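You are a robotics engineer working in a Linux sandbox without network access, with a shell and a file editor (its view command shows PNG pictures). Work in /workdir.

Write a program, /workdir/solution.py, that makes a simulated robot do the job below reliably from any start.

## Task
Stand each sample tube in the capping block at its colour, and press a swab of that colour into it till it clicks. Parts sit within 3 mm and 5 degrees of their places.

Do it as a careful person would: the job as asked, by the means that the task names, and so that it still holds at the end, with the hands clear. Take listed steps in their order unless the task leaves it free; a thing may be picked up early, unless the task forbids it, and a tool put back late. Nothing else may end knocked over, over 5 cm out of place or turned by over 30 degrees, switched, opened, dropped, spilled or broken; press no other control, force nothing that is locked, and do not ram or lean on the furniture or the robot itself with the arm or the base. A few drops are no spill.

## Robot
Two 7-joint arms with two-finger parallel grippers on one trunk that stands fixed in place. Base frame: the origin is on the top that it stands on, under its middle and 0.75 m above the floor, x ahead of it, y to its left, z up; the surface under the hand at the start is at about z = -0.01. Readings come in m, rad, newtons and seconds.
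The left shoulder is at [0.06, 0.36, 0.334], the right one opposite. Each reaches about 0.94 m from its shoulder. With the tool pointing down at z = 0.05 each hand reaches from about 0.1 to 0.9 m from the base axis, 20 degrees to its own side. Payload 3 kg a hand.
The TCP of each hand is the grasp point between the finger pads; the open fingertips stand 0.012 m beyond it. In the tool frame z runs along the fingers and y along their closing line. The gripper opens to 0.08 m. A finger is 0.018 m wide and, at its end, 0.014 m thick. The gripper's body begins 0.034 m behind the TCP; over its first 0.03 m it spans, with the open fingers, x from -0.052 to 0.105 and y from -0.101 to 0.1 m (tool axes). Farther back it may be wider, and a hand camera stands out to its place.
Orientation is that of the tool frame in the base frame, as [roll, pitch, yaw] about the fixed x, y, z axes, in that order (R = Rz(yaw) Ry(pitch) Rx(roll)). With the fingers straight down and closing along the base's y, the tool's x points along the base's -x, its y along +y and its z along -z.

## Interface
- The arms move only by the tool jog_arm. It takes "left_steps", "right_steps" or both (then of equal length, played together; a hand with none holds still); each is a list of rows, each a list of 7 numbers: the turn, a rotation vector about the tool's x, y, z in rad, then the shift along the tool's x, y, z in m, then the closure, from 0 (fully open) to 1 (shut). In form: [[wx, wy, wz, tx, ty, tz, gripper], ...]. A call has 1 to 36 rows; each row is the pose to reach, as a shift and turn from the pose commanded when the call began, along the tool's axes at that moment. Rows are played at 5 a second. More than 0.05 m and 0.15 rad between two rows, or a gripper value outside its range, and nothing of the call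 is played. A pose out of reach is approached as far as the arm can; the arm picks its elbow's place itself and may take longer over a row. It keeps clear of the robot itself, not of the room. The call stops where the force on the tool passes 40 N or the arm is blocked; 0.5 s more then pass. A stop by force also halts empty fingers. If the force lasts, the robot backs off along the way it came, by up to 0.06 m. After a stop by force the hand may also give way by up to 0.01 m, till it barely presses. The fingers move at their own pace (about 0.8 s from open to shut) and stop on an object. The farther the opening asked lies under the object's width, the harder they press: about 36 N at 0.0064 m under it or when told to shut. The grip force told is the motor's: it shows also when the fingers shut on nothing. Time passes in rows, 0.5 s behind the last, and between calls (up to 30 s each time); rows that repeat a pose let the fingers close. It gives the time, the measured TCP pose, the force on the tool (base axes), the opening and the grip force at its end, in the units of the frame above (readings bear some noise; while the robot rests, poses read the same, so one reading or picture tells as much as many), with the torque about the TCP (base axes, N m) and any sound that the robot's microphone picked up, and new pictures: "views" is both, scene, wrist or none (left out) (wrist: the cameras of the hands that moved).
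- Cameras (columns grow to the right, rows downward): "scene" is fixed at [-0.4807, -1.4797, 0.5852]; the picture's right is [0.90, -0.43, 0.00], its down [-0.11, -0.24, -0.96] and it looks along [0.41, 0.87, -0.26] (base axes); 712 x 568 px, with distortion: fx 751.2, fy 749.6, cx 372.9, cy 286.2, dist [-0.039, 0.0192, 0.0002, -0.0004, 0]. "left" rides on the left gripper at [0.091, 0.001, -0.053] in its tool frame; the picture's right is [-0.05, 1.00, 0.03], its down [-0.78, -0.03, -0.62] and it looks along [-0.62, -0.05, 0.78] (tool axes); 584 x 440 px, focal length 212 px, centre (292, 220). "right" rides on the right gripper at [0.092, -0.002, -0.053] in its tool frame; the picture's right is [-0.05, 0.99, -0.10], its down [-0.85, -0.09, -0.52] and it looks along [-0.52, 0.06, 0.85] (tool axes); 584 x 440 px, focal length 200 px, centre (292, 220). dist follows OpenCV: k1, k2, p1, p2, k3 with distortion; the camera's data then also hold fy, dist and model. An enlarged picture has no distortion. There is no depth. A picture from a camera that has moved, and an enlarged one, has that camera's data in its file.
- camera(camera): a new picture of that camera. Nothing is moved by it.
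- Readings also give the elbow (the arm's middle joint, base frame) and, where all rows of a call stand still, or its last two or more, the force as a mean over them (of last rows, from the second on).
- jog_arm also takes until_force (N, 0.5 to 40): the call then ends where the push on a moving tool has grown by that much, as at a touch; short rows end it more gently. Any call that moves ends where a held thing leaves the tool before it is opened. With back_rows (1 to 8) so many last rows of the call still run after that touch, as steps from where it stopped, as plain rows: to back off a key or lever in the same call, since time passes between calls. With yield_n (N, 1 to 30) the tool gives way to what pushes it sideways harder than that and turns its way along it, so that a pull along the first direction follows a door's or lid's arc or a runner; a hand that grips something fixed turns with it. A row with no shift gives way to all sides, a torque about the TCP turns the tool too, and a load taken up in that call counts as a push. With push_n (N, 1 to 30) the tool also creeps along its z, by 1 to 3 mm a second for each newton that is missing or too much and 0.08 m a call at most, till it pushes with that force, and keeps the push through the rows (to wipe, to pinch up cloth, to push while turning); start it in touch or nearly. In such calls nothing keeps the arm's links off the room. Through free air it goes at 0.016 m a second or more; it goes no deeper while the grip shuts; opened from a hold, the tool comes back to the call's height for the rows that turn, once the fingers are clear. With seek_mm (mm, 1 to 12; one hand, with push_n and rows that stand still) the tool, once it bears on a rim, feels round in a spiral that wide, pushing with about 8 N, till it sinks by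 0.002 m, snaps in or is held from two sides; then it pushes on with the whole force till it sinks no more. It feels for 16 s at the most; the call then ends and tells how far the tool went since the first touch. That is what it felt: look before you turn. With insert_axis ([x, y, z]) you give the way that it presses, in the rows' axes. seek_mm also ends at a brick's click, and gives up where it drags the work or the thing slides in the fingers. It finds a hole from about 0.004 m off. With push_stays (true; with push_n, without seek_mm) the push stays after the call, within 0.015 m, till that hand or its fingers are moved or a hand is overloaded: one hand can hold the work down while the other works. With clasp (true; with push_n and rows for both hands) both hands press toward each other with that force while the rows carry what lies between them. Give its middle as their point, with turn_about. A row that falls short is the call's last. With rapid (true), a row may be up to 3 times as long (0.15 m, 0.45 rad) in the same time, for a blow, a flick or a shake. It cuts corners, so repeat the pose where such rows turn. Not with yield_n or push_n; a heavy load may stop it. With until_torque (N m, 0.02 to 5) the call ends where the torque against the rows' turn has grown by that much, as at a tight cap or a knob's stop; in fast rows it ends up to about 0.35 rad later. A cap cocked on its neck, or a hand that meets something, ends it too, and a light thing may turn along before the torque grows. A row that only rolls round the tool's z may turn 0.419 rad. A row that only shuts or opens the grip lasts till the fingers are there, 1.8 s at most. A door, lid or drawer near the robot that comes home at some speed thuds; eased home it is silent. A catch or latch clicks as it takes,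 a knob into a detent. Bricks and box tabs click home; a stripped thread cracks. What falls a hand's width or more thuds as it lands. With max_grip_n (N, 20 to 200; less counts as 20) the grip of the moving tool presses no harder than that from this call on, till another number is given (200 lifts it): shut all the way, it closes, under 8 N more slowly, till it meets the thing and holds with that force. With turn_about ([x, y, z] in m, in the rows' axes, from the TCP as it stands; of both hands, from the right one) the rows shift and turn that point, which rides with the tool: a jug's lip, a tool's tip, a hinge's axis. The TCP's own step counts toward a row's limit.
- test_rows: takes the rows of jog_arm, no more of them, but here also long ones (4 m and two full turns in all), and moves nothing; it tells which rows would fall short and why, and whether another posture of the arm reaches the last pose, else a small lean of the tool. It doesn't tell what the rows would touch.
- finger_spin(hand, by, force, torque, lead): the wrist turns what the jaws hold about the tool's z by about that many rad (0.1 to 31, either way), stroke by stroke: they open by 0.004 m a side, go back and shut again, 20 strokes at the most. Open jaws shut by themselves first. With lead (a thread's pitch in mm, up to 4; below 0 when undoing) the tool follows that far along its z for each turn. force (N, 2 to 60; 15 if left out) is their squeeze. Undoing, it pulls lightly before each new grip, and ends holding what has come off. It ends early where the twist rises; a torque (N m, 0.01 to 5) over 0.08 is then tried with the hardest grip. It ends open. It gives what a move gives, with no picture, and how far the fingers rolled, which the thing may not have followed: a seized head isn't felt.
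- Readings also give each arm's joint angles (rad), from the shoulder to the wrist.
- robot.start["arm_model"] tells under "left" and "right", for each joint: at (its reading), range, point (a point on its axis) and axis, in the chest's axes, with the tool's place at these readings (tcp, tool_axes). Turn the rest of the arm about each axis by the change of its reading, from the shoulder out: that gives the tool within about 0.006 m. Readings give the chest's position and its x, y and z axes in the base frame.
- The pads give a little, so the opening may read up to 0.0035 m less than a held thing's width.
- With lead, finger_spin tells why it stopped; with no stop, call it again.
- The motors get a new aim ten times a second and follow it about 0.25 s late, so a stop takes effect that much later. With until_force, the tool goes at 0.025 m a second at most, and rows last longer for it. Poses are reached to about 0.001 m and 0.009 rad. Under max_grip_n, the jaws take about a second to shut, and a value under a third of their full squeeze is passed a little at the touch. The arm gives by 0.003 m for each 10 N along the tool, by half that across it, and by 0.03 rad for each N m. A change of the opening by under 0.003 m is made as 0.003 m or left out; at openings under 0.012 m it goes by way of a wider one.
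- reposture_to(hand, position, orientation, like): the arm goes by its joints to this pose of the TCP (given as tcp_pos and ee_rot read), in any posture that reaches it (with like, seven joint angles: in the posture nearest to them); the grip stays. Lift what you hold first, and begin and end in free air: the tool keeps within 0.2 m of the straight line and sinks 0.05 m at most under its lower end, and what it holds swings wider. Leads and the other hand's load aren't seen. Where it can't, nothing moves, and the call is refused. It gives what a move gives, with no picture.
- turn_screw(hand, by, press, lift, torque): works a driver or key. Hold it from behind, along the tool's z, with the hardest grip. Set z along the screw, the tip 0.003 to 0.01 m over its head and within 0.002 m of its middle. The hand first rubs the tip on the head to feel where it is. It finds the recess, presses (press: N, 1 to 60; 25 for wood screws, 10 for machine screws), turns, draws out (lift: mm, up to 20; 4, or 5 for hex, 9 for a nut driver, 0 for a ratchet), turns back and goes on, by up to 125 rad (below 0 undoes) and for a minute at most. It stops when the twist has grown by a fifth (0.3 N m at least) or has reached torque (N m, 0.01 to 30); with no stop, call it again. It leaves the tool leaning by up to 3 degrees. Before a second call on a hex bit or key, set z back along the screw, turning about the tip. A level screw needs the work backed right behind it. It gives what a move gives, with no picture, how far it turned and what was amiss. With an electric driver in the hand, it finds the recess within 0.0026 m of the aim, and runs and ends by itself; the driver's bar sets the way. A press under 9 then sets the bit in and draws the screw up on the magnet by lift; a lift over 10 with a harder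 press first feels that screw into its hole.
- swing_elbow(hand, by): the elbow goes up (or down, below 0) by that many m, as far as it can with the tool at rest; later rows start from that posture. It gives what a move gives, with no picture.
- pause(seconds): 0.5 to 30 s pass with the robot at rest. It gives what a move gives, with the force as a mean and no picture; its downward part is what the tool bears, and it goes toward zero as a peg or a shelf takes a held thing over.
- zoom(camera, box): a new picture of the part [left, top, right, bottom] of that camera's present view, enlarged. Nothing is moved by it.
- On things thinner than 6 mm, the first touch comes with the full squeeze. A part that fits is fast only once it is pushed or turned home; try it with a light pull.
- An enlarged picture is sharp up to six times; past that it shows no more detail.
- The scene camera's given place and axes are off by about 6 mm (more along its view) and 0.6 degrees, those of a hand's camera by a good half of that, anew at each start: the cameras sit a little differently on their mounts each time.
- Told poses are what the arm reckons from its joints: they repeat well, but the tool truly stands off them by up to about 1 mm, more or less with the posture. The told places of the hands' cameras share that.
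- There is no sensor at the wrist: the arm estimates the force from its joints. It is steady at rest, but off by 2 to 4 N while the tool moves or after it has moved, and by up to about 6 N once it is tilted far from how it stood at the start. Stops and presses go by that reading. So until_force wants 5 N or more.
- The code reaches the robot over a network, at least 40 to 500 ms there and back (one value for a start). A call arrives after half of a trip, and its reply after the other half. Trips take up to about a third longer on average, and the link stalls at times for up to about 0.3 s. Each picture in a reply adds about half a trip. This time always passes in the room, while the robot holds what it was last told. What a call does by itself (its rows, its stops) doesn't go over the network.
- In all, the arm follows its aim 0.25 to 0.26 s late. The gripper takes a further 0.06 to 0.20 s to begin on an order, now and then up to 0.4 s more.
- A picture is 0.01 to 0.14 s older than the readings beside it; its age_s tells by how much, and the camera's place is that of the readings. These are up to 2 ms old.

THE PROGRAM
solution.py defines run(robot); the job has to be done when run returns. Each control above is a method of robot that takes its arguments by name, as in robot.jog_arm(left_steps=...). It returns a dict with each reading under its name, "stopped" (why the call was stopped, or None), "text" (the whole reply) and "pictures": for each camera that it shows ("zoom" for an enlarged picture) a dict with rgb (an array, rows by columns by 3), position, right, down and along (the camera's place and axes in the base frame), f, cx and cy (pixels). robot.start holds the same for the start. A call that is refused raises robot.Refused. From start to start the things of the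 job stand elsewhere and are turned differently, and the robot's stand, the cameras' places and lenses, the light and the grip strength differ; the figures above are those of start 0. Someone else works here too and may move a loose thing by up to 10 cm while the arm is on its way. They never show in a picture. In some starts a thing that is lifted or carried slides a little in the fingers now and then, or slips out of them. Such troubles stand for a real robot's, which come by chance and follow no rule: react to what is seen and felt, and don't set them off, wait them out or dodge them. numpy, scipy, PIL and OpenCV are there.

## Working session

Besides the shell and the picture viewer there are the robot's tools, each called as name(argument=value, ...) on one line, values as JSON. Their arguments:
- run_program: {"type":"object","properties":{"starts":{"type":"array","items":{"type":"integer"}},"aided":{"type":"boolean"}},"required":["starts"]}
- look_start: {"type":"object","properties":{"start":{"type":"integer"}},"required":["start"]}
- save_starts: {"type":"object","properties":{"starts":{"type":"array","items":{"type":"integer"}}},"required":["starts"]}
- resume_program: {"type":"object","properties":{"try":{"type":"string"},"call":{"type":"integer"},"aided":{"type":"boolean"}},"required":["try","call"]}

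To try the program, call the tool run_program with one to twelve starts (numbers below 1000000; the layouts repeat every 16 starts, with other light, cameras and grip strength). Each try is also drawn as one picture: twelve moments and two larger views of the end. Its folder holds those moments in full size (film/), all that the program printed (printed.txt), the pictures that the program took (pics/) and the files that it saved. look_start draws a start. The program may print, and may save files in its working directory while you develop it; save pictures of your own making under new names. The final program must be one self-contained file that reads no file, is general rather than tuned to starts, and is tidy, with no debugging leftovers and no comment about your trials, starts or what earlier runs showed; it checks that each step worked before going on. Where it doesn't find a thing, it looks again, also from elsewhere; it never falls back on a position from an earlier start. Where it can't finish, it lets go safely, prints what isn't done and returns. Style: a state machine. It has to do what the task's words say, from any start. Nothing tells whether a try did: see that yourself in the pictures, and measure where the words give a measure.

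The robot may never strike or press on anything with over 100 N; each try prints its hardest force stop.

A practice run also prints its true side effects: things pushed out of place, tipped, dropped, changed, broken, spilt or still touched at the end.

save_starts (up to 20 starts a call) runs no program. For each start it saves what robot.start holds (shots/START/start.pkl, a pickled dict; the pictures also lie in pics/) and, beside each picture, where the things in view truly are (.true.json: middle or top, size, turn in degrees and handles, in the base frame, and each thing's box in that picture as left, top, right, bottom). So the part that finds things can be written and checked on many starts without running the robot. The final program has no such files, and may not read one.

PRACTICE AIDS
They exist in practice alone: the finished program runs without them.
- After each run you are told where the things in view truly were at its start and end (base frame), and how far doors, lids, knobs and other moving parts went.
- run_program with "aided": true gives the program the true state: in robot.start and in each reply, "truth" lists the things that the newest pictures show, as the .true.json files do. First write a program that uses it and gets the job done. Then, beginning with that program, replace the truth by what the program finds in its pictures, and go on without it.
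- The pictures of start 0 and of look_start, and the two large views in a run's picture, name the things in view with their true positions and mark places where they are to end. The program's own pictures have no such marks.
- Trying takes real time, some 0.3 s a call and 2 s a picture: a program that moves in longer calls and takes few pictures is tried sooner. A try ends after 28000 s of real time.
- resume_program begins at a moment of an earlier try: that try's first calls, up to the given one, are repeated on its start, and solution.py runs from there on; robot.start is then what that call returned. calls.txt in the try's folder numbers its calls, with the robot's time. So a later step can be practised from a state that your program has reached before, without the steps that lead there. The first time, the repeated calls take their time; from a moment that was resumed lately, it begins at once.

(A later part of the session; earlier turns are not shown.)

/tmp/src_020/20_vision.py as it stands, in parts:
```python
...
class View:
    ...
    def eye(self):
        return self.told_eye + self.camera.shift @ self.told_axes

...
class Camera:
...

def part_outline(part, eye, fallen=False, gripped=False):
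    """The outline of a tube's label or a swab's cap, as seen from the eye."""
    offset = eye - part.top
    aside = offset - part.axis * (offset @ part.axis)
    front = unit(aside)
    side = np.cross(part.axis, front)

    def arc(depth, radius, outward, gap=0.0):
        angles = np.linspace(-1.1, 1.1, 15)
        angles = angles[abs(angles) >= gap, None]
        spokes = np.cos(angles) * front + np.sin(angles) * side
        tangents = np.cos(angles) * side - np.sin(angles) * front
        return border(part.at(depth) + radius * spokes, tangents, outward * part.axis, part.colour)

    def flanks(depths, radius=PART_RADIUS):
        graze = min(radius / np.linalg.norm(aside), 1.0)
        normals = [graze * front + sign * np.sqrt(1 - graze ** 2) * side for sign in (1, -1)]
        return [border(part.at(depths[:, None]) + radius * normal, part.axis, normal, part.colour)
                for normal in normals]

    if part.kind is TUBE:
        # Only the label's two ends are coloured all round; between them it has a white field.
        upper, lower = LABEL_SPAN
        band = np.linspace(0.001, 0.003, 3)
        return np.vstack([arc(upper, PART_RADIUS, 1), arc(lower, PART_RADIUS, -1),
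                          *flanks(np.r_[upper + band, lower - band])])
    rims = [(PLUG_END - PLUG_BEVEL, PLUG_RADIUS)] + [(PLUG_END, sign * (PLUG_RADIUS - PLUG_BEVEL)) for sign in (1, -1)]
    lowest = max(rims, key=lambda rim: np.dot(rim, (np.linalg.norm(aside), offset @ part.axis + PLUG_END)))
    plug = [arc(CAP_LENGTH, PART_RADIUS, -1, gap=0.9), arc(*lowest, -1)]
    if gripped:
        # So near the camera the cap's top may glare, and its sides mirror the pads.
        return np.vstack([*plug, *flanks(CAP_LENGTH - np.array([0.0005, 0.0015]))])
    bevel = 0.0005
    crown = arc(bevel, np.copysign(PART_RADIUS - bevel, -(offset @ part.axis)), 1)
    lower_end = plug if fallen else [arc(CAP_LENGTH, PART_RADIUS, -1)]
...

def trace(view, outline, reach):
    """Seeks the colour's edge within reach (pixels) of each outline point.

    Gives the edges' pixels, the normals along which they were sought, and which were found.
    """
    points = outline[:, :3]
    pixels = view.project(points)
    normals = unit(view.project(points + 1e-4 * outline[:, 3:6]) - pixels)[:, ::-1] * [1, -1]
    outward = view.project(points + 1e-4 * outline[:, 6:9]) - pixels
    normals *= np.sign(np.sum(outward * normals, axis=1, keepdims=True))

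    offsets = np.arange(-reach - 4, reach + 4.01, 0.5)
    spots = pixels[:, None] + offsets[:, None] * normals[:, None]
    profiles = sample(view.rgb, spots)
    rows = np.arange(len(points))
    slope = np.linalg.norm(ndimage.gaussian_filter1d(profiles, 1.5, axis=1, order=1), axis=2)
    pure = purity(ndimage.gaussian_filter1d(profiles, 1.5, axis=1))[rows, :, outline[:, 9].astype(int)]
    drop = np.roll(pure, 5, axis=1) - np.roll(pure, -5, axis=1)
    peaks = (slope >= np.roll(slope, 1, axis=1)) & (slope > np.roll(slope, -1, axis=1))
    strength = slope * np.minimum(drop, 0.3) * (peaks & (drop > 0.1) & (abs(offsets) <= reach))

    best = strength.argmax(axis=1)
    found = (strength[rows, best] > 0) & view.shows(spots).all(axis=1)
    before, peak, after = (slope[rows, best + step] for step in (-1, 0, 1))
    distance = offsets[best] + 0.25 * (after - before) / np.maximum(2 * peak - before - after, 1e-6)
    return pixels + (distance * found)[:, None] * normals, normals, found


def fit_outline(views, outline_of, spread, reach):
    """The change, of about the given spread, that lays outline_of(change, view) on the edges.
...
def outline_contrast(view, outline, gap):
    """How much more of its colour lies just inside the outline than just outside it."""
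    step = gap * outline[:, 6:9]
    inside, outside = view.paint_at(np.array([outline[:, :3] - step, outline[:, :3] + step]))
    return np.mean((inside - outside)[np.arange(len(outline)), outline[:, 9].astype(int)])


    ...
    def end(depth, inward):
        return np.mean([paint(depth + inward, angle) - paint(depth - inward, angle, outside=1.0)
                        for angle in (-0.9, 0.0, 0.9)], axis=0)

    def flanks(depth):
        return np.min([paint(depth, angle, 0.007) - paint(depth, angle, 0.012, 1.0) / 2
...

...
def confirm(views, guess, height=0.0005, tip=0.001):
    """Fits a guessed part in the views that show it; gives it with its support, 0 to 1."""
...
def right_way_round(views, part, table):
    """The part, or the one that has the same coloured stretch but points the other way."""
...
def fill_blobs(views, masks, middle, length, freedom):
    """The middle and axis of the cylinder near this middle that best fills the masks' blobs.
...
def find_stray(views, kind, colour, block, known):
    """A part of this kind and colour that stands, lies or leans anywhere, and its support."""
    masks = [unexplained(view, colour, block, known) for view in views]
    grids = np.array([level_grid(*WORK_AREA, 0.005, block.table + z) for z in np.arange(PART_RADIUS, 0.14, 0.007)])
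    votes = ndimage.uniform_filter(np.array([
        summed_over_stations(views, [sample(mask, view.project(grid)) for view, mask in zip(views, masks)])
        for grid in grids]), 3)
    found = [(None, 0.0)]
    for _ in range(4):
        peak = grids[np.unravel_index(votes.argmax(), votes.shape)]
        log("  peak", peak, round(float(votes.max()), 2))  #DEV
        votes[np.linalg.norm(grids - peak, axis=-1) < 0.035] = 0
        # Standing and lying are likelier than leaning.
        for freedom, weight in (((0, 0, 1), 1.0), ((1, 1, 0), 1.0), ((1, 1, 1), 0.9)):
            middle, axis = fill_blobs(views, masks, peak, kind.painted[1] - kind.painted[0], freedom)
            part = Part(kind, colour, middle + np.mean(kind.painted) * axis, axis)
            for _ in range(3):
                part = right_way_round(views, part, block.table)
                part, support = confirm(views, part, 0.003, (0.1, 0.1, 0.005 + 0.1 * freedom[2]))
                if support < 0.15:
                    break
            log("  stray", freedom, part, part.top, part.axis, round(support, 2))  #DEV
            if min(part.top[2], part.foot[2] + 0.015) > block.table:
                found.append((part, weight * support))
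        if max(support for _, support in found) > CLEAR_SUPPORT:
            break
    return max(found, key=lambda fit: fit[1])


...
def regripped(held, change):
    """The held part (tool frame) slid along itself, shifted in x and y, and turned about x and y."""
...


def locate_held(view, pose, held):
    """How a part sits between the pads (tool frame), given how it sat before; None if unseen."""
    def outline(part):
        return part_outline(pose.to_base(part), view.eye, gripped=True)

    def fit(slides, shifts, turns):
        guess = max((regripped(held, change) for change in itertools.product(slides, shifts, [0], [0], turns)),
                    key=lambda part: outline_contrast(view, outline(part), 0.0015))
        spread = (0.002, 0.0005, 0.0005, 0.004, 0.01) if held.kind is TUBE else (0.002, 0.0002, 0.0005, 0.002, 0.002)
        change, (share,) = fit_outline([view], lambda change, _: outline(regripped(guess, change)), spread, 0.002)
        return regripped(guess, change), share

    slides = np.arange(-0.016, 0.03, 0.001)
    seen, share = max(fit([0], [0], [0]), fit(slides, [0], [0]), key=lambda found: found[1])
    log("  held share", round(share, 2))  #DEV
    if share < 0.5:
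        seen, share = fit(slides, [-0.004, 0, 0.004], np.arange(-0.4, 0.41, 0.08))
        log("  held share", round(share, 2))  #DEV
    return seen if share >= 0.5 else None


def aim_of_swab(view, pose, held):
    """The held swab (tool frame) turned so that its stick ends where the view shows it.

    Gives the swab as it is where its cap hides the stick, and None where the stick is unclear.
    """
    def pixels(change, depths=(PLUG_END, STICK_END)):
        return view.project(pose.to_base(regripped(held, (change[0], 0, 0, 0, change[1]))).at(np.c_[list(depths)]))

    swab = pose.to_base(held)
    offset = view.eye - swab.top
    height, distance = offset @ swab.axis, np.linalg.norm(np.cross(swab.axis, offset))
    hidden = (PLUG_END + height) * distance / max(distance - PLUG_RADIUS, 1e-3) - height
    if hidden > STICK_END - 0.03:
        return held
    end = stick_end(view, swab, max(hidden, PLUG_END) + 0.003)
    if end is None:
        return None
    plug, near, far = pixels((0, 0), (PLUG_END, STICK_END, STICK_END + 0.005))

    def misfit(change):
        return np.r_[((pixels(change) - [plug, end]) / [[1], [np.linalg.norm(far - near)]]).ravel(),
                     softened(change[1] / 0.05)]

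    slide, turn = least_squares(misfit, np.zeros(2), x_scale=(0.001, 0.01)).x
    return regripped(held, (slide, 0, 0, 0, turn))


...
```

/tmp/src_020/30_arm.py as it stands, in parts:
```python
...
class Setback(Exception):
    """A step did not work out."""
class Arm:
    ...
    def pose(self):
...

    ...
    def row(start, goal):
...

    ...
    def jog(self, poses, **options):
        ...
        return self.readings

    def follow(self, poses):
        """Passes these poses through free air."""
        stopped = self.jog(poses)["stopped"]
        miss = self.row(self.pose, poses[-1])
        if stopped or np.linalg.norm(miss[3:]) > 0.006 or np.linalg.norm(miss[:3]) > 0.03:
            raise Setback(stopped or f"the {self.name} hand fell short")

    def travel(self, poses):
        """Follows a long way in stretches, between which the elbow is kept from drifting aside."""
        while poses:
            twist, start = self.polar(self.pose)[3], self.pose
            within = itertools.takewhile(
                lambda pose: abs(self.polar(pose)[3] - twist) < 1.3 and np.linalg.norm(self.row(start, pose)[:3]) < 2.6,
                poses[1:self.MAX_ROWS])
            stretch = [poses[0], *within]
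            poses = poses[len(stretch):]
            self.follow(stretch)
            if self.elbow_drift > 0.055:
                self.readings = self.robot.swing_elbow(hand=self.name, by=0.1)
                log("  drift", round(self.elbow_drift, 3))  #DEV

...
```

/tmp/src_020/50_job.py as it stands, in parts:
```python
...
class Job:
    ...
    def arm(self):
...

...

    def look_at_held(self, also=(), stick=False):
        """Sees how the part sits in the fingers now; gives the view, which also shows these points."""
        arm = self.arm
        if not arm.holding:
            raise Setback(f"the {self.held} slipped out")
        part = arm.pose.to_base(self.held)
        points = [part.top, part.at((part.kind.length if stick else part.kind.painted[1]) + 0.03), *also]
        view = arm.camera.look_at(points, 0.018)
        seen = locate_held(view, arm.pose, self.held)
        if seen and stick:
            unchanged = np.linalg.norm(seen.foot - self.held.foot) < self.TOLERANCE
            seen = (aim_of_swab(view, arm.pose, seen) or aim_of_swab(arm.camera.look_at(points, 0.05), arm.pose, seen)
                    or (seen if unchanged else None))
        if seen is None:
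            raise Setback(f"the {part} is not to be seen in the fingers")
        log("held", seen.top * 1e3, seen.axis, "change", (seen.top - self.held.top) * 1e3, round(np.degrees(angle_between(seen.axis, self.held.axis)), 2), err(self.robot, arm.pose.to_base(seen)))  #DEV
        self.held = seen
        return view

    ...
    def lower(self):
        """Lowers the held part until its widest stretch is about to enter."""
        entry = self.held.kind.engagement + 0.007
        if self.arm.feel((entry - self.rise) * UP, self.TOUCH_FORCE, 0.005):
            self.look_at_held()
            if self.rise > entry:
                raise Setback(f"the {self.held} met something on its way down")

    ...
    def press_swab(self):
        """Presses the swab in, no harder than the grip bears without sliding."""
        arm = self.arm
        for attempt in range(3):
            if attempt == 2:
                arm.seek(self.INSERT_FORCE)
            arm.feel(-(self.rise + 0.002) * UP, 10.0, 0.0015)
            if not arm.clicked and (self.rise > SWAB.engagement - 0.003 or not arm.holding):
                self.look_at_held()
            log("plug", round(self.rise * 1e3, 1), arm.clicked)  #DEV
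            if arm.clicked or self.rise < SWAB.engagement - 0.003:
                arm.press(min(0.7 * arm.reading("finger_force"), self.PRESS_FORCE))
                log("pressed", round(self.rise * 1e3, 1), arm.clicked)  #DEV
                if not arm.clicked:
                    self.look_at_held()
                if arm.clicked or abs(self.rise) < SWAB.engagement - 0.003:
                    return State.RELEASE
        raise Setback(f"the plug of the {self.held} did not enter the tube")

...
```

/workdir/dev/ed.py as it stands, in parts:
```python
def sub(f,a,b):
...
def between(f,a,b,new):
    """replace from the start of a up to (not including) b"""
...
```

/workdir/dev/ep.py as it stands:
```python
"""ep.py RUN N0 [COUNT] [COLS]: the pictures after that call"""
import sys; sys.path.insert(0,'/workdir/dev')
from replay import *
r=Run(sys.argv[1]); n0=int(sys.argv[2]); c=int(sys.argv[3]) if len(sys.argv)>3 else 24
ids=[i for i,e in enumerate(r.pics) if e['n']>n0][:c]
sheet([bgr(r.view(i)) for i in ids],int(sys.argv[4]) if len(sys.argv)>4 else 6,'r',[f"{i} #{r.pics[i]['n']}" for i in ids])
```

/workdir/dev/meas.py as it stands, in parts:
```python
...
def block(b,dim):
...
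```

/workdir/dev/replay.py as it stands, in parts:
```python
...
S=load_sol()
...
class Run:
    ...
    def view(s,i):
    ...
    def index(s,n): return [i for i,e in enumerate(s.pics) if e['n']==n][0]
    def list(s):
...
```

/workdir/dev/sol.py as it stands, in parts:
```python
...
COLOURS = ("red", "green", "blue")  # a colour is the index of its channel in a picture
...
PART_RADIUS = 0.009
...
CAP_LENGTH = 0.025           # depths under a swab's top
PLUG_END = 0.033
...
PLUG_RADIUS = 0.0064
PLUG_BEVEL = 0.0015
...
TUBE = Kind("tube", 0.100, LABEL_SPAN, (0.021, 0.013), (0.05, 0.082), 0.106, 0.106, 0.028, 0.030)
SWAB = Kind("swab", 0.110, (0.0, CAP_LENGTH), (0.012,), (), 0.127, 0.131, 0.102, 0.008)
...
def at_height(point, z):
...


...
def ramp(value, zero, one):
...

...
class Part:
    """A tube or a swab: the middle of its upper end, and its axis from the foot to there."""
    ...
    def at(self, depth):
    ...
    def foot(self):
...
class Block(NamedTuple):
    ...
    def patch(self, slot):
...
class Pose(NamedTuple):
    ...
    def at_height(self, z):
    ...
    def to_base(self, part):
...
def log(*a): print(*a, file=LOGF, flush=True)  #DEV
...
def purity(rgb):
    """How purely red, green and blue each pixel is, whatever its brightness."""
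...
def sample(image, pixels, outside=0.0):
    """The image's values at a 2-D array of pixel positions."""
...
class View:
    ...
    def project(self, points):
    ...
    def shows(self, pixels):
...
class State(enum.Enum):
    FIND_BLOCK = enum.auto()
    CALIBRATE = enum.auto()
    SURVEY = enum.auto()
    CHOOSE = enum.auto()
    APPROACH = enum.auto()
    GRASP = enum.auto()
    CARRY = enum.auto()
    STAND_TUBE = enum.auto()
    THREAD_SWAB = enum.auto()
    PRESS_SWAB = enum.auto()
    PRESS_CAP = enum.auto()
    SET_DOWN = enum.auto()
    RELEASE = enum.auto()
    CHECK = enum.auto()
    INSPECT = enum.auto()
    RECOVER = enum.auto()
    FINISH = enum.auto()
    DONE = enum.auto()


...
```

```bash
cd /workdir && python3 - <<'E'
import sys; sys.path.insert(0,'dev')
from ed import *
V='src/20_vision.py'; A='src/30_arm.py'; J='src/50_job.py'
between(A,'    def follow(self, poses):','    def travel(self','''    def follow(self, poses):
        """Passes these poses through free air, and makes up for a small miss at their end."""
        for stretch in (poses, poses[-1:]):
            stopped = self.jog(stretch)["stopped"]
            miss = self.row(self.pose, poses[-1])
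            excess = max(np.linalg.norm(miss[:3]) / 0.03, np.linalg.norm(miss[3:]) / 0.006)
            if stopped or excess > 2.5:
                break
            if excess <= 1:
                return
        raise Setback(stopped or f"the {self.name} hand fell short")

''')
sub(V,'''def part_outline(part, eye, fallen=False, gripped=False):
    """The outline of a tube's label or a swab's cap, as seen from the eye."""''','''def part_outline(part, eye, bare_plug, gripped=False):
    """The outline of a tube's label, or of a swab's cap with or without its plug, as seen from the eye."""''')
between(V,'    rims = [(PLUG_END - PLUG_BEVEL','\n\ndef trace(','''    lower_end = [arc(CAP_LENGTH, PART_RADIUS, -1)]
    if bare_plug:
        face = PLUG_RADIUS - PLUG_BEVEL
        lowest = max([(PLUG_END - PLUG_BEVEL, PLUG_RADIUS), (PLUG_END, face), (PLUG_END, -face)],
                     key=lambda rim: np.dot(rim, (np.linalg.norm(aside), offset @ part.axis + PLUG_END)))
        lower_end = [arc(CAP_LENGTH, PART_RADIUS, -1, gap=0.9), arc(*lowest, -1)]
    if gripped:
        # So near the camera the cap's top may glare, and its sides mirror the pads.
        return np.vstack([*lower_end, *flanks(CAP_LENGTH - np.array([0.0005, 0.0015]))])
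    bevel = 0.0005
    crown = arc(bevel, np.copysign(PART_RADIUS - bevel, -(offset @ part.axis)), 1)
    return np.vstack([crown, *lower_end, *flanks(np.linspace(0.003, CAP_LENGTH - 0.002, 10))])
''')
between(V,'def locate_held(','\n\ndef aim_of_swab','''def locate_held(view, pose, held, entering=False):
    """How a part sits between the pads (tool frame), given how it sat before; None if unseen.

    The plug of a swab that is entering its seat may be bare or hidden.
    """
    def fit(bare_plug, slides=(0,), shifts=(0,), turns=(0,)):
        def outline(part):
            return part_outline(pose.to_base(part), view.eye, bare_plug, gripped=True)

        guess = max((regripped(held, change) for change in itertools.product(slides, shifts, [0], [0], turns)),
                    key=lambda part: outline_contrast(view, outline(part), 0.0015))
        spread = (0.002, 0.0005, 0.0005, 0.004, 0.01) if held.kind is TUBE else (0.002, 0.0002, 0.0005, 0.002, 0.002)
        change, (share,) = fit_outline([view], lambda change, _: outline(regripped(guess, change)), spread, 0.002)
        log("  fit", bare_plug, round(share, 2), (regripped(guess, change).top - held.top) * 1e3)  #DEV
        return regripped(guess, change), share

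    slides = np.arange(-0.016, 0.03, 0.001)
    plugs = (False, True) if entering and held.kind is SWAB else (True,)
    seen, share = max((fit(bare, tried) for bare in plugs for tried in ([0], slides)), key=lambda found: found[1])
    log("  held share", round(share, 2))  #DEV
    if share < 0.5:
        seen, share = fit(True, slides, [-0.004, 0, 0.004], np.arange(-0.4, 0.41, 0.08))
        log("  held share", round(share, 2))  #DEV
    return seen if share >= 0.5 else None
''')
sub(J,'''        seen = locate_held(view, arm.pose, self.held)
''','''        seen = locate_held(view, arm.pose, self.held, entering=touching)
''')
sub(J,'''    def look_at_held(self, also=(), stick=False):''','''    def look_at_held(self, also=(), stick=False, touching=False):''')
sub(J,'''                if not arm.clicked:
                    self.look_at_held()
''','')
s=open(J).read(); print(s.count('self.look_at_held()')); open(J,'w').write(s.replace('self.look_at_held()','self.look_at_held(touching=True)'))
E
sed -i 's/entering=touching/touching/' src/50_job.py && sed -i 's/held, entering=False/held, touching=False/; s/if entering and held/if touching and held/; s/The plug of a swab that is entering its seat may be bare or hidden./The plug of a swab that is touching something may be bare or hidden./' src/20_vision.py && ./build.sh dev && cat > dev/t_plug.py <<'E'
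"""both plug hypotheses on the close looks"""
import sys,re,glob,time; sys.path.insert(0,'/workdir/dev')
from replay import *
K=dict(tube=S.TUBE,swab=S.SWAB); un=lambda p: S.Part(K[p[0]],p[1],np.array(p[2]),np.array(p[3]))
msgs=[]; S.log=lambda *a: msgs.append(' '.join(map(str,a[1:])))
np.set_printoptions(precision=1); N=0
for name in sys.argv[1:]:
  for d in sorted(glob.glob(f'/workdir/runs/{name}*')):
    r=Run(d.split('/')[-1]); SN=r.L['extra']['snaps']
    for sn,nx in zip(SN,SN[1:]):
        if sn['state']!='PRESS_SWAB': continue
        ids=[[i for i,e in enumerate(r.pics) if e['n']<=sn['n']][-1]]+[i for i,e in enumerate(r.pics) if sn['n']<e['n']<=nx['n']]
        for i in ids:
            P=r.pose(i); v=r.view(i); e=r.pics[i]; held=un(sn['held']); msgs.clear()
            T=[t for t in e['truth'] or [] if 'capped' in t['name']]
            if not T: continue
            t=min(T,key=lambda t:np.linalg.norm(np.array(t['centre'])+[0,0,.05]-P.position))
            g=S.locate_held(v,P,held,True); N+=1
            err=g and (P.to_base(g).at(0.055)-t['centre'])*1e3
            if not g or abs(err[2])>2.2 or i!=ids[0]: print(d[-11:],e['n'],e['state'],'lean',round(P.lean,2),err,msgs)
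print(N)
E
python3 dev/t_plug.py 015 016 019 021 | cut -c1-260
```

```text
3
1954 solution.py
019_start33 789 THREAD_SWAB lean -0.41 [-0.7  1.1  2.8] ['False 0.84 [-0.3 -0.   0.4]', 'False 0.84 [-0.3 -0.   0.4]', 'True 0.91 [-0.1 -0.   0.1]', 'True 0.91 [-0.1 -0.   0.1]', '0.91']
019_start37 800 THREAD_SWAB lean 0.86 [  1.9   1.5 -26.2] ['False 0.47 [ 1.2 -0.1  1. ]', 'False 0.74 [21.3  0.1 18.2]', 'True 0.7 [-0.   0.2  0. ]', 'True 0.7 [-0.   0.2  0. ]', '0.74']
21_start100 275 PRESS_SWAB lean -0.0 [ 0.2 -1.  -0.6] ['False 0.79 [-0.  -0.1 -0.4]', 'False 0.79 [-0.  -0.  -0.4]', 'True 0.17 [-0.  -0.  -0.6]', 'True 0.78 [ 0.  -0.2 -4.9]', '0.79']
21_start100 277 PRESS_SWAB lean -0.0 [-0.6 -1.1 -0.6] ['False 0.84 [-0.   0.3 -0.5]', 'False 0.84 [-0.   0.2 -0.5]', 'True 0.22 [-0.   0.3 -0.7]', 'True 0.7 [ 0.   0.1 -5.1]', '0.84']
21_start100 305 PRESS_SWAB lean 0.01 [-0.5 -1.3 -0.4] ['False 0.84 [-0.   0.1 -0.7]', 'False 0.84 [-0.   0.1 -0.7]', 'True 0.3 [-0.   0.2 -0.7]', 'True 0.74 [ 0.   0.  -5.3]', '0.84']
21_start100 307 PRESS_SWAB lean 0.01 [-0.1 -0.8 -0.3] ['False 0.89 [-0.1  0.2 -0.6]', 'False 0.89 [-0.   0.3 -0.6]', 'True 0.3 [-0.   0.3 -0.8]', 'True 0.78 [ 0.   0.2 -5.3]', '0.89']
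21_start111 324 THREAD_SWAB lean -0.27 [-2.3 -2.   3.1] ['False 0.63 [-0.1  0.   0.3]', 'False 0.47 [-0.8  0.3  2.8]', 'True 0.96 [-0.1  0.   0.1]', 'True 0.96 [-0.1  0.   0.1]', '0.96']
21_start111 326 PRESS_SWAB lean -0.27 [-1.7 -2.8  3.6] ['False 0.58 [-0.1 -0.4  0.1]', 'False 0.53 [-0.8 -0.6  2.7]', 'True 0.96 [-0.1 -0.4  0. ]', 'True 0.96 [-0.1 -0.4 -0. ]', '0.96']
152
```

```bash
cd /workdir && python3 - <<'E'
import sys; sys.path.insert(0,'dev')
from ed import *
V='src/20_vision.py'
sub(V,'''    seen, share = max((fit(bare, tried) for bare in plugs for tried in ([0], slides)), key=lambda found: found[1])
''','''    seen, share = max((fit(bare, tried) for bare in plugs for tried in ([0], slides)),
                      key=lambda found: found[1] - 0.2 * ramp(np.linalg.norm(found[0].top - held.top), 0.002, 0.005))
''')
between(V,'''        # Standing and lying are likelier''','''        if max(support for''','''        # Standing and lying are likelier than leaning, and likeliest is standing in a holder.
        for freedom, weight in (((0, 0, 1), 1.0), ((1, 1, 0), 1.0), ((1, 1, 1), 0.9)):
            middle, axis = fill_blobs(views, masks, peak, kind.painted[1] - kind.painted[0], freedom)
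            part = Part(kind, colour, middle + np.mean(kind.painted) * axis, axis)
            for _ in range(3):
                part = right_way_round(views, part, block.table)
                part, support = confirm(views, part, 0.003, (0.1, 0.1, 0.005 + 0.1 * freedom[2]))
                if support < 0.15:
                    break
            log("  stray", freedom, part, part.top, part.axis, round(support, 2))  #DEV
            if min(part.top[2], part.foot[2] + 0.015) > block.table:
                found.append((part, weight * support))
            racked = at_height(part.at(np.mean(kind.painted)), block.table + kind.racked_top)
            if not part.fallen and abs(part.top[2] - racked[2]) < 0.007:
                part, support = confirm(views, Part(kind, colour, racked))
                log("  racked", part.top, round(support, 2))  #DEV
                found.append((part, 1.1 * support))
''')
E
./build.sh dev && python3 dev/t_plug.py 019 021 | cut -c1-100; grep -n "STATE SURVEY" -B1 runs/021_start111/log.txt | cut -c1-50; python3 dev/t_held.py 015 016 019 021 | tail -12
```

```text
1960 solution.py
019_start33 789 THREAD_SWAB lean -0.41 [-0.7  1.1  2.8] ['False 0.84 [-0.3 -0.   0.4]', 'False 0.84 
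21_start100 275 PRESS_SWAB lean -0.0 [ 0.2 -1.  -0.6] ['False 0.79 [-0.  -0.1 -0.4]', 'False 0.79 [-
21_start100 277 PRESS_SWAB lean -0.0 [-0.6 -1.1 -0.6] ['False 0.84 [-0.   0.3 -0.5]', 'False 0.84 [-
21_start100 305 PRESS_SWAB lean 0.01 [-0.5 -1.3 -0.4] ['False 0.84 [-0.   0.1 -0.7]', 'False 0.84 [-
21_start100 307 PRESS_SWAB lean 0.01 [-0.1 -0.8 -0.3] ['False 0.89 [-0.1  0.2 -0.6]', 'False 0.89 [-
21_start111 324 THREAD_SWAB lean -0.27 [-2.3 -2.   3.1] ['False 0.63 [-0.1  0.   0.3]', 'False 0.47 
21_start111 326 PRESS_SWAB lean -0.27 [-1.7 -2.8  3.6] ['False 0.58 [-0.1 -0.4  0.1]', 'False 0.53 [
56
48-calib right Block(centre=array([ 0.2223, -0.088
49:STATE SURVEY 3.6
019_start33 692 lean 0.98 true tilt 176 None ['True 0.83 [0.3107 0.0583 0.193 ]', 'True 0.83 [0.3107 0.0583 0.193 ]', '0.83', '0.92 16 218']
019_start33 760 lean 1.08 true tilt 2 [-2.4  0.5 -0.2  0.1] ['True 0.65 [0.0569 0.34   0.0402]', 'True 0.65 [0.0582 0.3444 0.0372]', '0.65', '1.0 7 108']
019_start37 797 lean 0.84 true tilt 4 [2.3 0.2 1.2 1.4] ['True 0.74 [-0.5367  0.1092 -0.4728]', 'True 0.74 [-0.5318  0.1663 -0.4774]', '0.74', '1.0 9 120']
019_start37 915 lean -0.27 true tilt 1 [-0.8  0.6  2.2  0.1] ['True 1.0 [ 0.1179 -0.1398 -0.7658]', 'True 1.0 [ 0.1345 -0.1394 -0.7822]', '1.0', '1.0 10 110']
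21_start111 321 lean -0.32 true tilt 3 [-2.6  1.7  4.   3. ] ['True 1.0 [-0.4338  1.0965  1.0902]', 'True 0.96 [-0.4459  1.0863  1.1038]', '1.0', '0.99 8 126']
163 [-0.41  0.    0.15  0.46] [1.54 0.9  1.7  0.92]
-1 -0.3 10 [-0.78 -0.17  0.53  0.89] [2.6  1.67 3.99 2.98]
-0.3 -0.1 36 [-0.59  0.12  0.63  0.77] [2.09 1.47 2.21 1.  ]
-0.1 0.1 90 [-0.27  0.04 -0.1   0.46] [1.76 1.19 1.88 1.11]
0.1 0.3 18 [-0.28 -0.18  0.17  0.44] [0.93 0.88 1.29 0.48]
0.3 0.6 4 [-0.84 -0.48  0.7   0.25] [1.68 0.59 0.96 0.26]
0.6 2 5 [-1.68 -0.03  0.67  0.15] [2.44 0.61 1.24 1.36]
```

```bash
cd /workdir && n=$(python3 -c "
import pickle; print([s['n'] for s in pickle.load(open('runs/021_start111/log.pkl','rb'))['extra']['snaps'] if s['state']=='SURVEY'][0])"); echo $n; OMP_NUM_THREADS=1 python3 dev/t_stray.py 021_start111:$n -v; python3 dev/ep.py 021_start111 $n 20 5
```

```text
52
021_start111 #52 st4 True n=12 12s 
  peak [0.135  0.14   0.1068] 2.99
  stray (0, 0, 1) blue swab [0.1367 0.1416 0.1211] [-0.0702  0.1056  0.9919] 0.49
  racked [0.1365 0.1408 0.1201] 0.81
  stray (1, 1, 0) blue swab [0.136  0.1444 0.1166] [-0.4698  0.8828 -0.0003] 0.38
  stray (1, 1, 1) blue swab [0.1397 0.1375 0.1241] [ 0.0201 -0.0433  0.9989] 0.82
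  racked [0.1367 0.1403 0.1189] 0.79
```

View /workdir/pics/r.png

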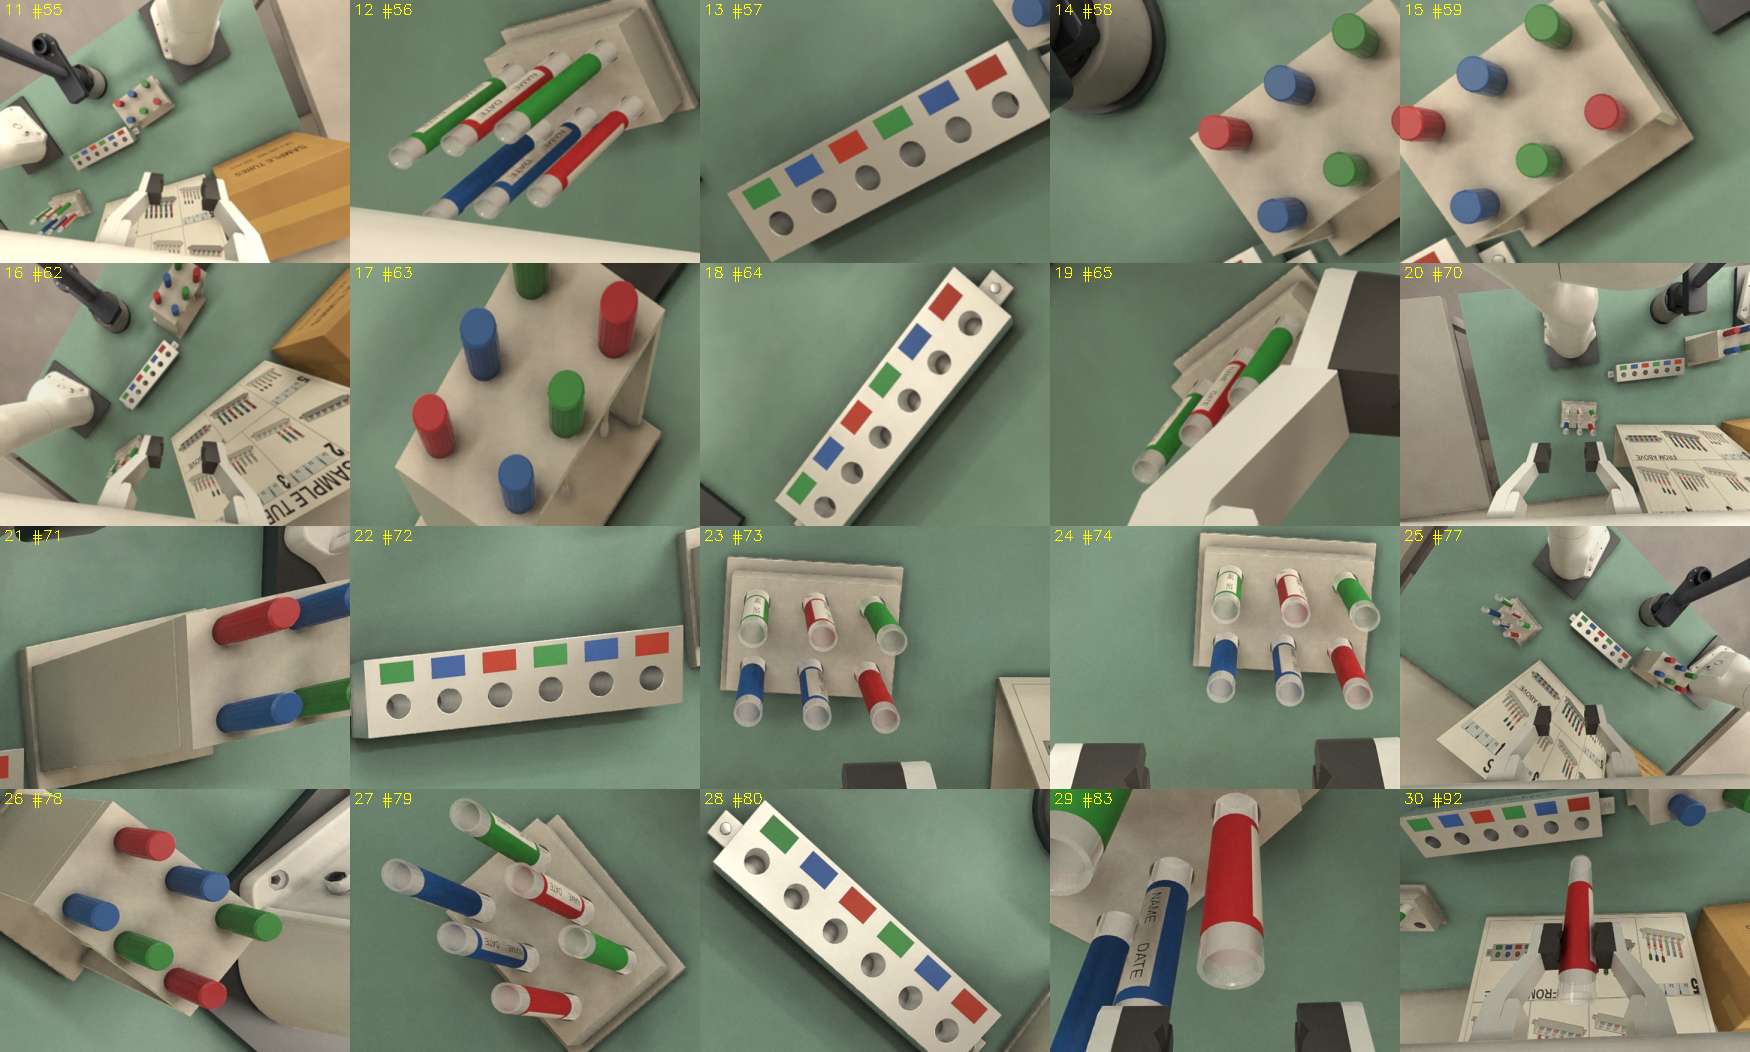

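```bash
cd /workdir && cat > dev/t_white.py <<'E'
import sys,glob; sys.path.insert(0,'/workdir/dev')
from replay import *
np.set_printoptions(precision=2)
seen=set()
for d in sorted(glob.glob('/workdir/runs/01[5689]*')+glob.glob('/workdir/runs/021*')):
    st=d.split('start')[-1]
    if st in seen: continue
    seen.add(st); r=Run(d.split('/')[-1]); b=r.block; SN=r.L['extra']['snaps']; n1=[s['n'] for s in SN if s['state']=='CHOOSE'][0]
    for cam in ('left','right'):
        W=[];T=[];C={0:[],1:[],2:[]}
        for i,e in enumerate(r.pics):
            if e['cam']!=cam or e['n']>n1: continue
            v=r.view(i); v.rgb=cv2.imdecode(e['pic']['rgb'],1).astype(np.float32)
            if e['state']=='CALIBRATE':
                px=v.project(np.array([[b.patch(s+.5) for s in range(5)]])); W+=list(S.sample(v.rgb,px)[v.shows(px)])
                px=v.project(np.array([[S.at_height(b.patch(s)+k*b.across,b.table) for s in range(5) for k in (-0.06,0.1)]])); T+=list(S.sample(v.rgb,px)[v.shows(px)])
            if e['state']=='SURVEY':
                for t in e['truth'] or []:
                    if 'capped' in t['name']:
                        px=v.project(np.array([[np.array(t['centre'])+[0,0,0.055]]]))
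                        if v.shows(px).all(): C[S.COLOURS.index(t['name'].split()[0])].append(S.sample(v.rgb,px)[0,0])
        w=np.median(W,0); g=w.mean()/w; T=np.array(T)
        f=lambda g:np.array([np.median(S.purity(np.array(C[c])*g)[:,c]) if C[c] else np.nan for c in range(3)])
        print(st.rjust(3),cam[0],'white',w.round(),'gain',g,'caps',f(1),'->',f(g),'table',np.median(S.purity(T),0)[1:],'->',np.median(S.purity(T*g),0)[1:])
E
python3 dev/t_white.py
```

```text
  0 l white [185. 187. 168.] gain [0.97 0.96 1.07] caps [0.45 0.39 0.35] -> [0.48 0.33 0.41] table [0.03 0.  ] -> [0.   0.01]
  0 r white [171. 173. 155.] gain [0.97 0.96 1.08] caps [0.63 0.51 0.33] -> [0.65 0.44 0.4 ] table [0.02 0.  ] -> [0.   0.02]
  1 l white [236. 203. 202.] gain [0.91 1.05 1.06] caps [0.64 0.4  0.4 ] -> [0.59 0.36 0.4 ] table [0.02 0.  ] -> [0. 0.]
  1 r white [206. 182. 180.] gain [0.92 1.04 1.05] caps [0.41 0.37 0.4 ] -> [0.34 0.33 0.41] table [0. 0.] -> [0. 0.]
  2 l white [221. 196. 208.] gain [0.94 1.06 1.  ] caps [0.6  0.3  0.47] -> [0.55 0.33 0.44] table [0. 0.] -> [0.01 0.  ]
  2 r white [238. 220. 232.] gain [0.97 1.04 0.99] caps [0.55 0.26 0.41] -> [0.51 0.28 0.39] table [0. 0.] -> [0.02 0.  ]
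  4 l white [231. 232. 221.] gain [0.99 0.98 1.03] caps [0.61 0.46 0.33] -> [0.62 0.43 0.36] table [0.05 0.  ] -> [0. 0.]
  4 r white [254. 254. 246.] gain [0.99 0.99 1.02] caps [0.38 0.47 0.  ] -> [0.39 0.45 0.03] table [0.04 0.  ] -> [0. 0.]
  5 l white [204. 210. 211.] gain [1.02 0.99 0.99] caps [0.56 0.48 0.36] -> [0.58 0.48 0.36] table [0. 0.] -> [0. 0.]
  5 r white [219. 222. 219.] gain [1.   0.99 1.01] caps [0.55 0.47 0.34] -> [0.55 0.46 0.35] table [0. 0.] -> [0. 0.]
  7 l white [207. 210. 206.] gain [1.   0.99 1.01] caps [0.62 0.43 0.4 ] -> [0.63 0.42 0.41] table [0.02 0.  ] -> [0. 0.]
  7 r white [220. 225. 218.] gain [1.01 0.98 1.01] caps [0.59 0.43 0.39] -> [0.6  0.41 0.41] table [0.03 0.  ] -> [0. 0.]
  8 l white [195. 189. 178.] gain [0.96 0.99 1.05] caps [0.63 0.44 0.35] -> [0.62 0.4  0.39] table [0.06 0.  ] -> [0. 0.]
  8 r white [175. 173. 170.] gain [0.99 1.   1.02] caps [0.52 0.36 0.35] -> [0.51 0.34 0.36] table [0. 0.] -> [0. 0.]
  9 l white [213. 204. 199.] gain [0.96 1.01 1.03] caps [0.65 0.47 0.36] -> [0.63 0.44 0.37] table [0.08 0.  ] -> [0.03 0.  ]
  9 r white [217. 201. 193.] gain [0.94 1.01 1.05] caps [0.67 0.45 0.35] -> [0.63 0.46 0.37] table [0.13 0.  ] -> [0.06 0.  ]
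 10 l white [198. 184. 180.] gain [0.95 1.02 1.04] caps [0.61 0.47 0.35] -> [0.57 0.52 0.36] table [0. 0.] -> [0. 0.]
 10 r white [213. 205. 203.] gain [0.97 1.01 1.02] caps [0.57 0.47 0.35] -> [0.55 0.5  0.35] table [0. 0.] -> [0. 0.]
 12 l white [222. 221. 214.] gain [0.99 0.99 1.02] caps [0.63 0.43 0.37] -> [0.63 0.41 0.39] table [0.02 0.  ] -> [0. 0.]
 12 r white [223. 226. 223.] gain [1.01 0.99 1.  ] caps [0.56 0.37 0.34] -> [0.57 0.36 0.35] table [0. 0.] -> [0. 0.]
 13 l white [147. 150. 143.] gain [1.   0.98 1.03] caps [0.6  0.41 0.36] -> [0.61 0.38 0.39] table [0.12 0.  ] -> [0.07 0.  ]
 13 r white [182. 186. 182.] gain [1.   0.99 1.01] caps [0.54 0.4  0.36] -> [0.55 0.39 0.37] table [0.09 0.  ] -> [0.07 0.  ]
 14 l white [204. 203. 209.] gain [1.01 1.01 0.98] caps [0.63 0.4  0.39] -> [0.64 0.42 0.38] table [0.03 0.  ] -> [0.07 0.  ]
 14 r white [235. 222. 223.] gain [0.96 1.02 1.01] caps [0.59 0.39 0.34] -> [0.57 0.38 0.33] table [0.07 0.  ] -> [0.06 0.  ]
 15 l white [184. 177. 163.] gain [0.95 0.99 1.07] caps [0.57 0.43 0.33] -> [0.57 0.38 0.38] table [0.06 0.  ] -> [0. 0.]
 15 r white [186. 186. 171.] gain [0.97 0.97 1.06] caps [0.64 0.51 0.37] -> [0.65 0.46 0.41] table [0.06 0.  ] -> [0. 0.]
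 19 l white [195. 200. 200.] gain [1.02 0.99 0.99] caps [0.63 0.4  0.41] -> [0.64 0.41 0.4 ] table [0. 0.] -> [0. 0.]
 19 r white [206. 208. 207.] gain [1.01 1.   1.  ] caps [0.29 0.42 0.42] -> [0.29 0.42 0.42] table [0. 0.] -> [0. 0.]
 22 l white [206. 208. 216.] gain [1.02 1.01 0.97] caps [0.59 0.35 0.39] -> [0.61 0.38 0.37] table [0. 0.] -> [0. 0.]
 22 r white [203. 202. 208.] gain [1.   1.01 0.98] caps [0.65 0.41 0.42] -> [0.66 0.43 0.4 ] table [0. 0.] -> [0. 0.]
 27 l white [220. 218. 195.] gain [0.96 0.97 1.08] caps [0. 0. 0.] -> [0.   0.   0.01] table [0.11 0.  ] -> [0. 0.]
 27 r white [210. 210. 188.] gain [0.97 0.97 1.08] caps [0.62 0.45 0.29] -> [0.58 0.42 0.36] table [0.1 0. ] -> [0. 0.]
 33 l white [200. 203. 191.] gain [0.99 0.97 1.04] caps [0.66 0.51 0.37] -> [0.64 0.5  0.4 ] table [0.1 0. ] -> [0.02 0.  ]
 33 r white [206. 209. 201.] gain [1.   0.98 1.02] caps [0.67 0.51 0.39] -> [0.66 0.5  0.41] table [0.06 0.  ] -> [0.02 0.  ]
 34 l white [215. 207. 196.] gain [0.96 1.   1.05] caps [0.71 0.53 0.38] -> [0.67 0.51 0.41] table [0.09 0.  ] -> [0. 0.]
 34 r white [226. 221. 213.] gain [0.98 0.99 1.03] caps [0.63 0.44 0.34] -> [0.6  0.43 0.36] table [0.08 0.  ] -> [0.02 0.  ]
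 35 l white [194. 181. 167.] gain [0.93 1.   1.08] caps [0.72 0.53 0.37] -> [0.68 0.51 0.41] table [0.03 0.  ] -> [0.   0.01]
 35 r white [206. 192. 180.] gain [0.93 1.01 1.07] caps [0.02 0.55 0.39] -> [0.   0.52 0.42] table [0. 0.] -> [0.   0.01]
 36 l white [207. 216. 217.] gain [1.03 0.99 0.98] caps [0.68 0.48 0.43] -> [0.69 0.49 0.43] table [0. 0.] -> [0. 0.]
 36 r white [239. 231. 222.] gain [0.96 1.   1.04] caps [0.36 0.27 0.  ] -> [0.35 0.26 0.  ] table [0. 0.] -> [0. 0.]
 37 l white [238. 228. 229.] gain [0.97 1.02 1.01] caps [0.64 0.5  0.36] -> [0.63 0.53 0.36] table [0.06 0.  ] -> [0.05 0.  ]
 37 r white [227. 218. 217.] gain [0.97 1.01 1.02] caps [0.58 0.48 0.38] -> [0.56 0.49 0.38] table [0.02 0.  ] -> [0. 0.]
 38 l white [181. 185. 161.] gain [0.97 0.95 1.09] caps [0.65 0.47 0.29] -> [0.59 0.46 0.38] table [0.06 0.  ] -> [0.   0.01]
 38 r white [203. 208. 184.] gain [0.98 0.95 1.08] caps [0.68 0.54 0.3 ] -> [0.63 0.52 0.38] table [0.05 0.  ] -> [0.   0.01]
 39 l white [217. 231. 229.] gain [1.04 0.98 0.99] caps [0.62 0.43 0.4 ] -> [0.64 0.44 0.4 ] table [0.   0.02] -> [0.   0.02]
 39 r white [253. 253. 245.] gain [0.99 0.99 1.02] caps [0.61 0.47 0.37] -> [0.62 0.45 0.39] table [0. 0.] -> [0. 0.]
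 40 l white [254. 248. 252.] gain [0.99 1.01 1.  ] caps [0.59 0.32 0.44] -> [0.58 0.33 0.43] table [0.   0.01] -> [0. 0.]
 40 r white [231. 201. 201.] gain [0.91 1.05 1.05] caps [0.55 0.33 0.39] -> [0.49 0.29 0.39] table [0. 0.] -> [0. 0.]
 41 l white [166. 161. 167.] gain [0.99 1.02 0.99] caps [0.66 0.41 0.41] -> [0.64 0.43 0.39] table [0. 0.] -> [0.01 0.  ]
 41 r white [210. 203. 213.] gain [0.99 1.03 0.98] caps [0.65 0.4  0.42] -> [0.64 0.43 0.39] table [0. 0.] -> [0.02 0.  ]
 42 l white [251. 221. 207.] gain [0.9  1.02 1.1 ] caps [0.65 0.44 0.38] -> [0.61 0.4  0.42] table [0.05 0.  ] -> [0. 0.]
 42 r white [235. 224. 223.] gain [0.97 1.01 1.02] caps [0.6  0.39 0.41] -> [0.59 0.37 0.41] table [0. 0.] -> [0. 0.]
100 l white [225. 222. 222.] gain [0.99 1.   1.01] caps [0.66 0.48 0.4 ] -> [0.65 0.48 0.4 ] table [0. 0.] -> [0. 0.]
100 r white [187. 193. 200.] gain [1.03 1.   0.97] caps [0.   0.01 0.21] -> [0.   0.01 0.2 ] table [0.   0.01] -> [0. 0.]
109 l white [225. 197. 185.] gain [0.9  1.03 1.09] caps [0.63 0.45 0.4 ] -> [0.58 0.37 0.44] table [0.08 0.  ] -> [0. 0.]
109 r white [202. 180. 171.] gain [0.91 1.03 1.08] caps [0.55 0.4  0.37] -> [0.51 0.34 0.4 ] table [0.08 0.  ] -> [0. 0.]
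111 l white [204. 193. 170.] gain [0.93 0.98 1.11] caps [0.51 0.29 0.23] -> [0.44 0.31 0.32] table [0.12 0.  ] -> [0. 0.]
111 r white [217. 210. 189.] gain [0.95 0.98 1.09] caps [0.56 0.41 0.29] -> [0.52 0.4  0.35] table [0.13 0.  ] -> [0. 0.]
```

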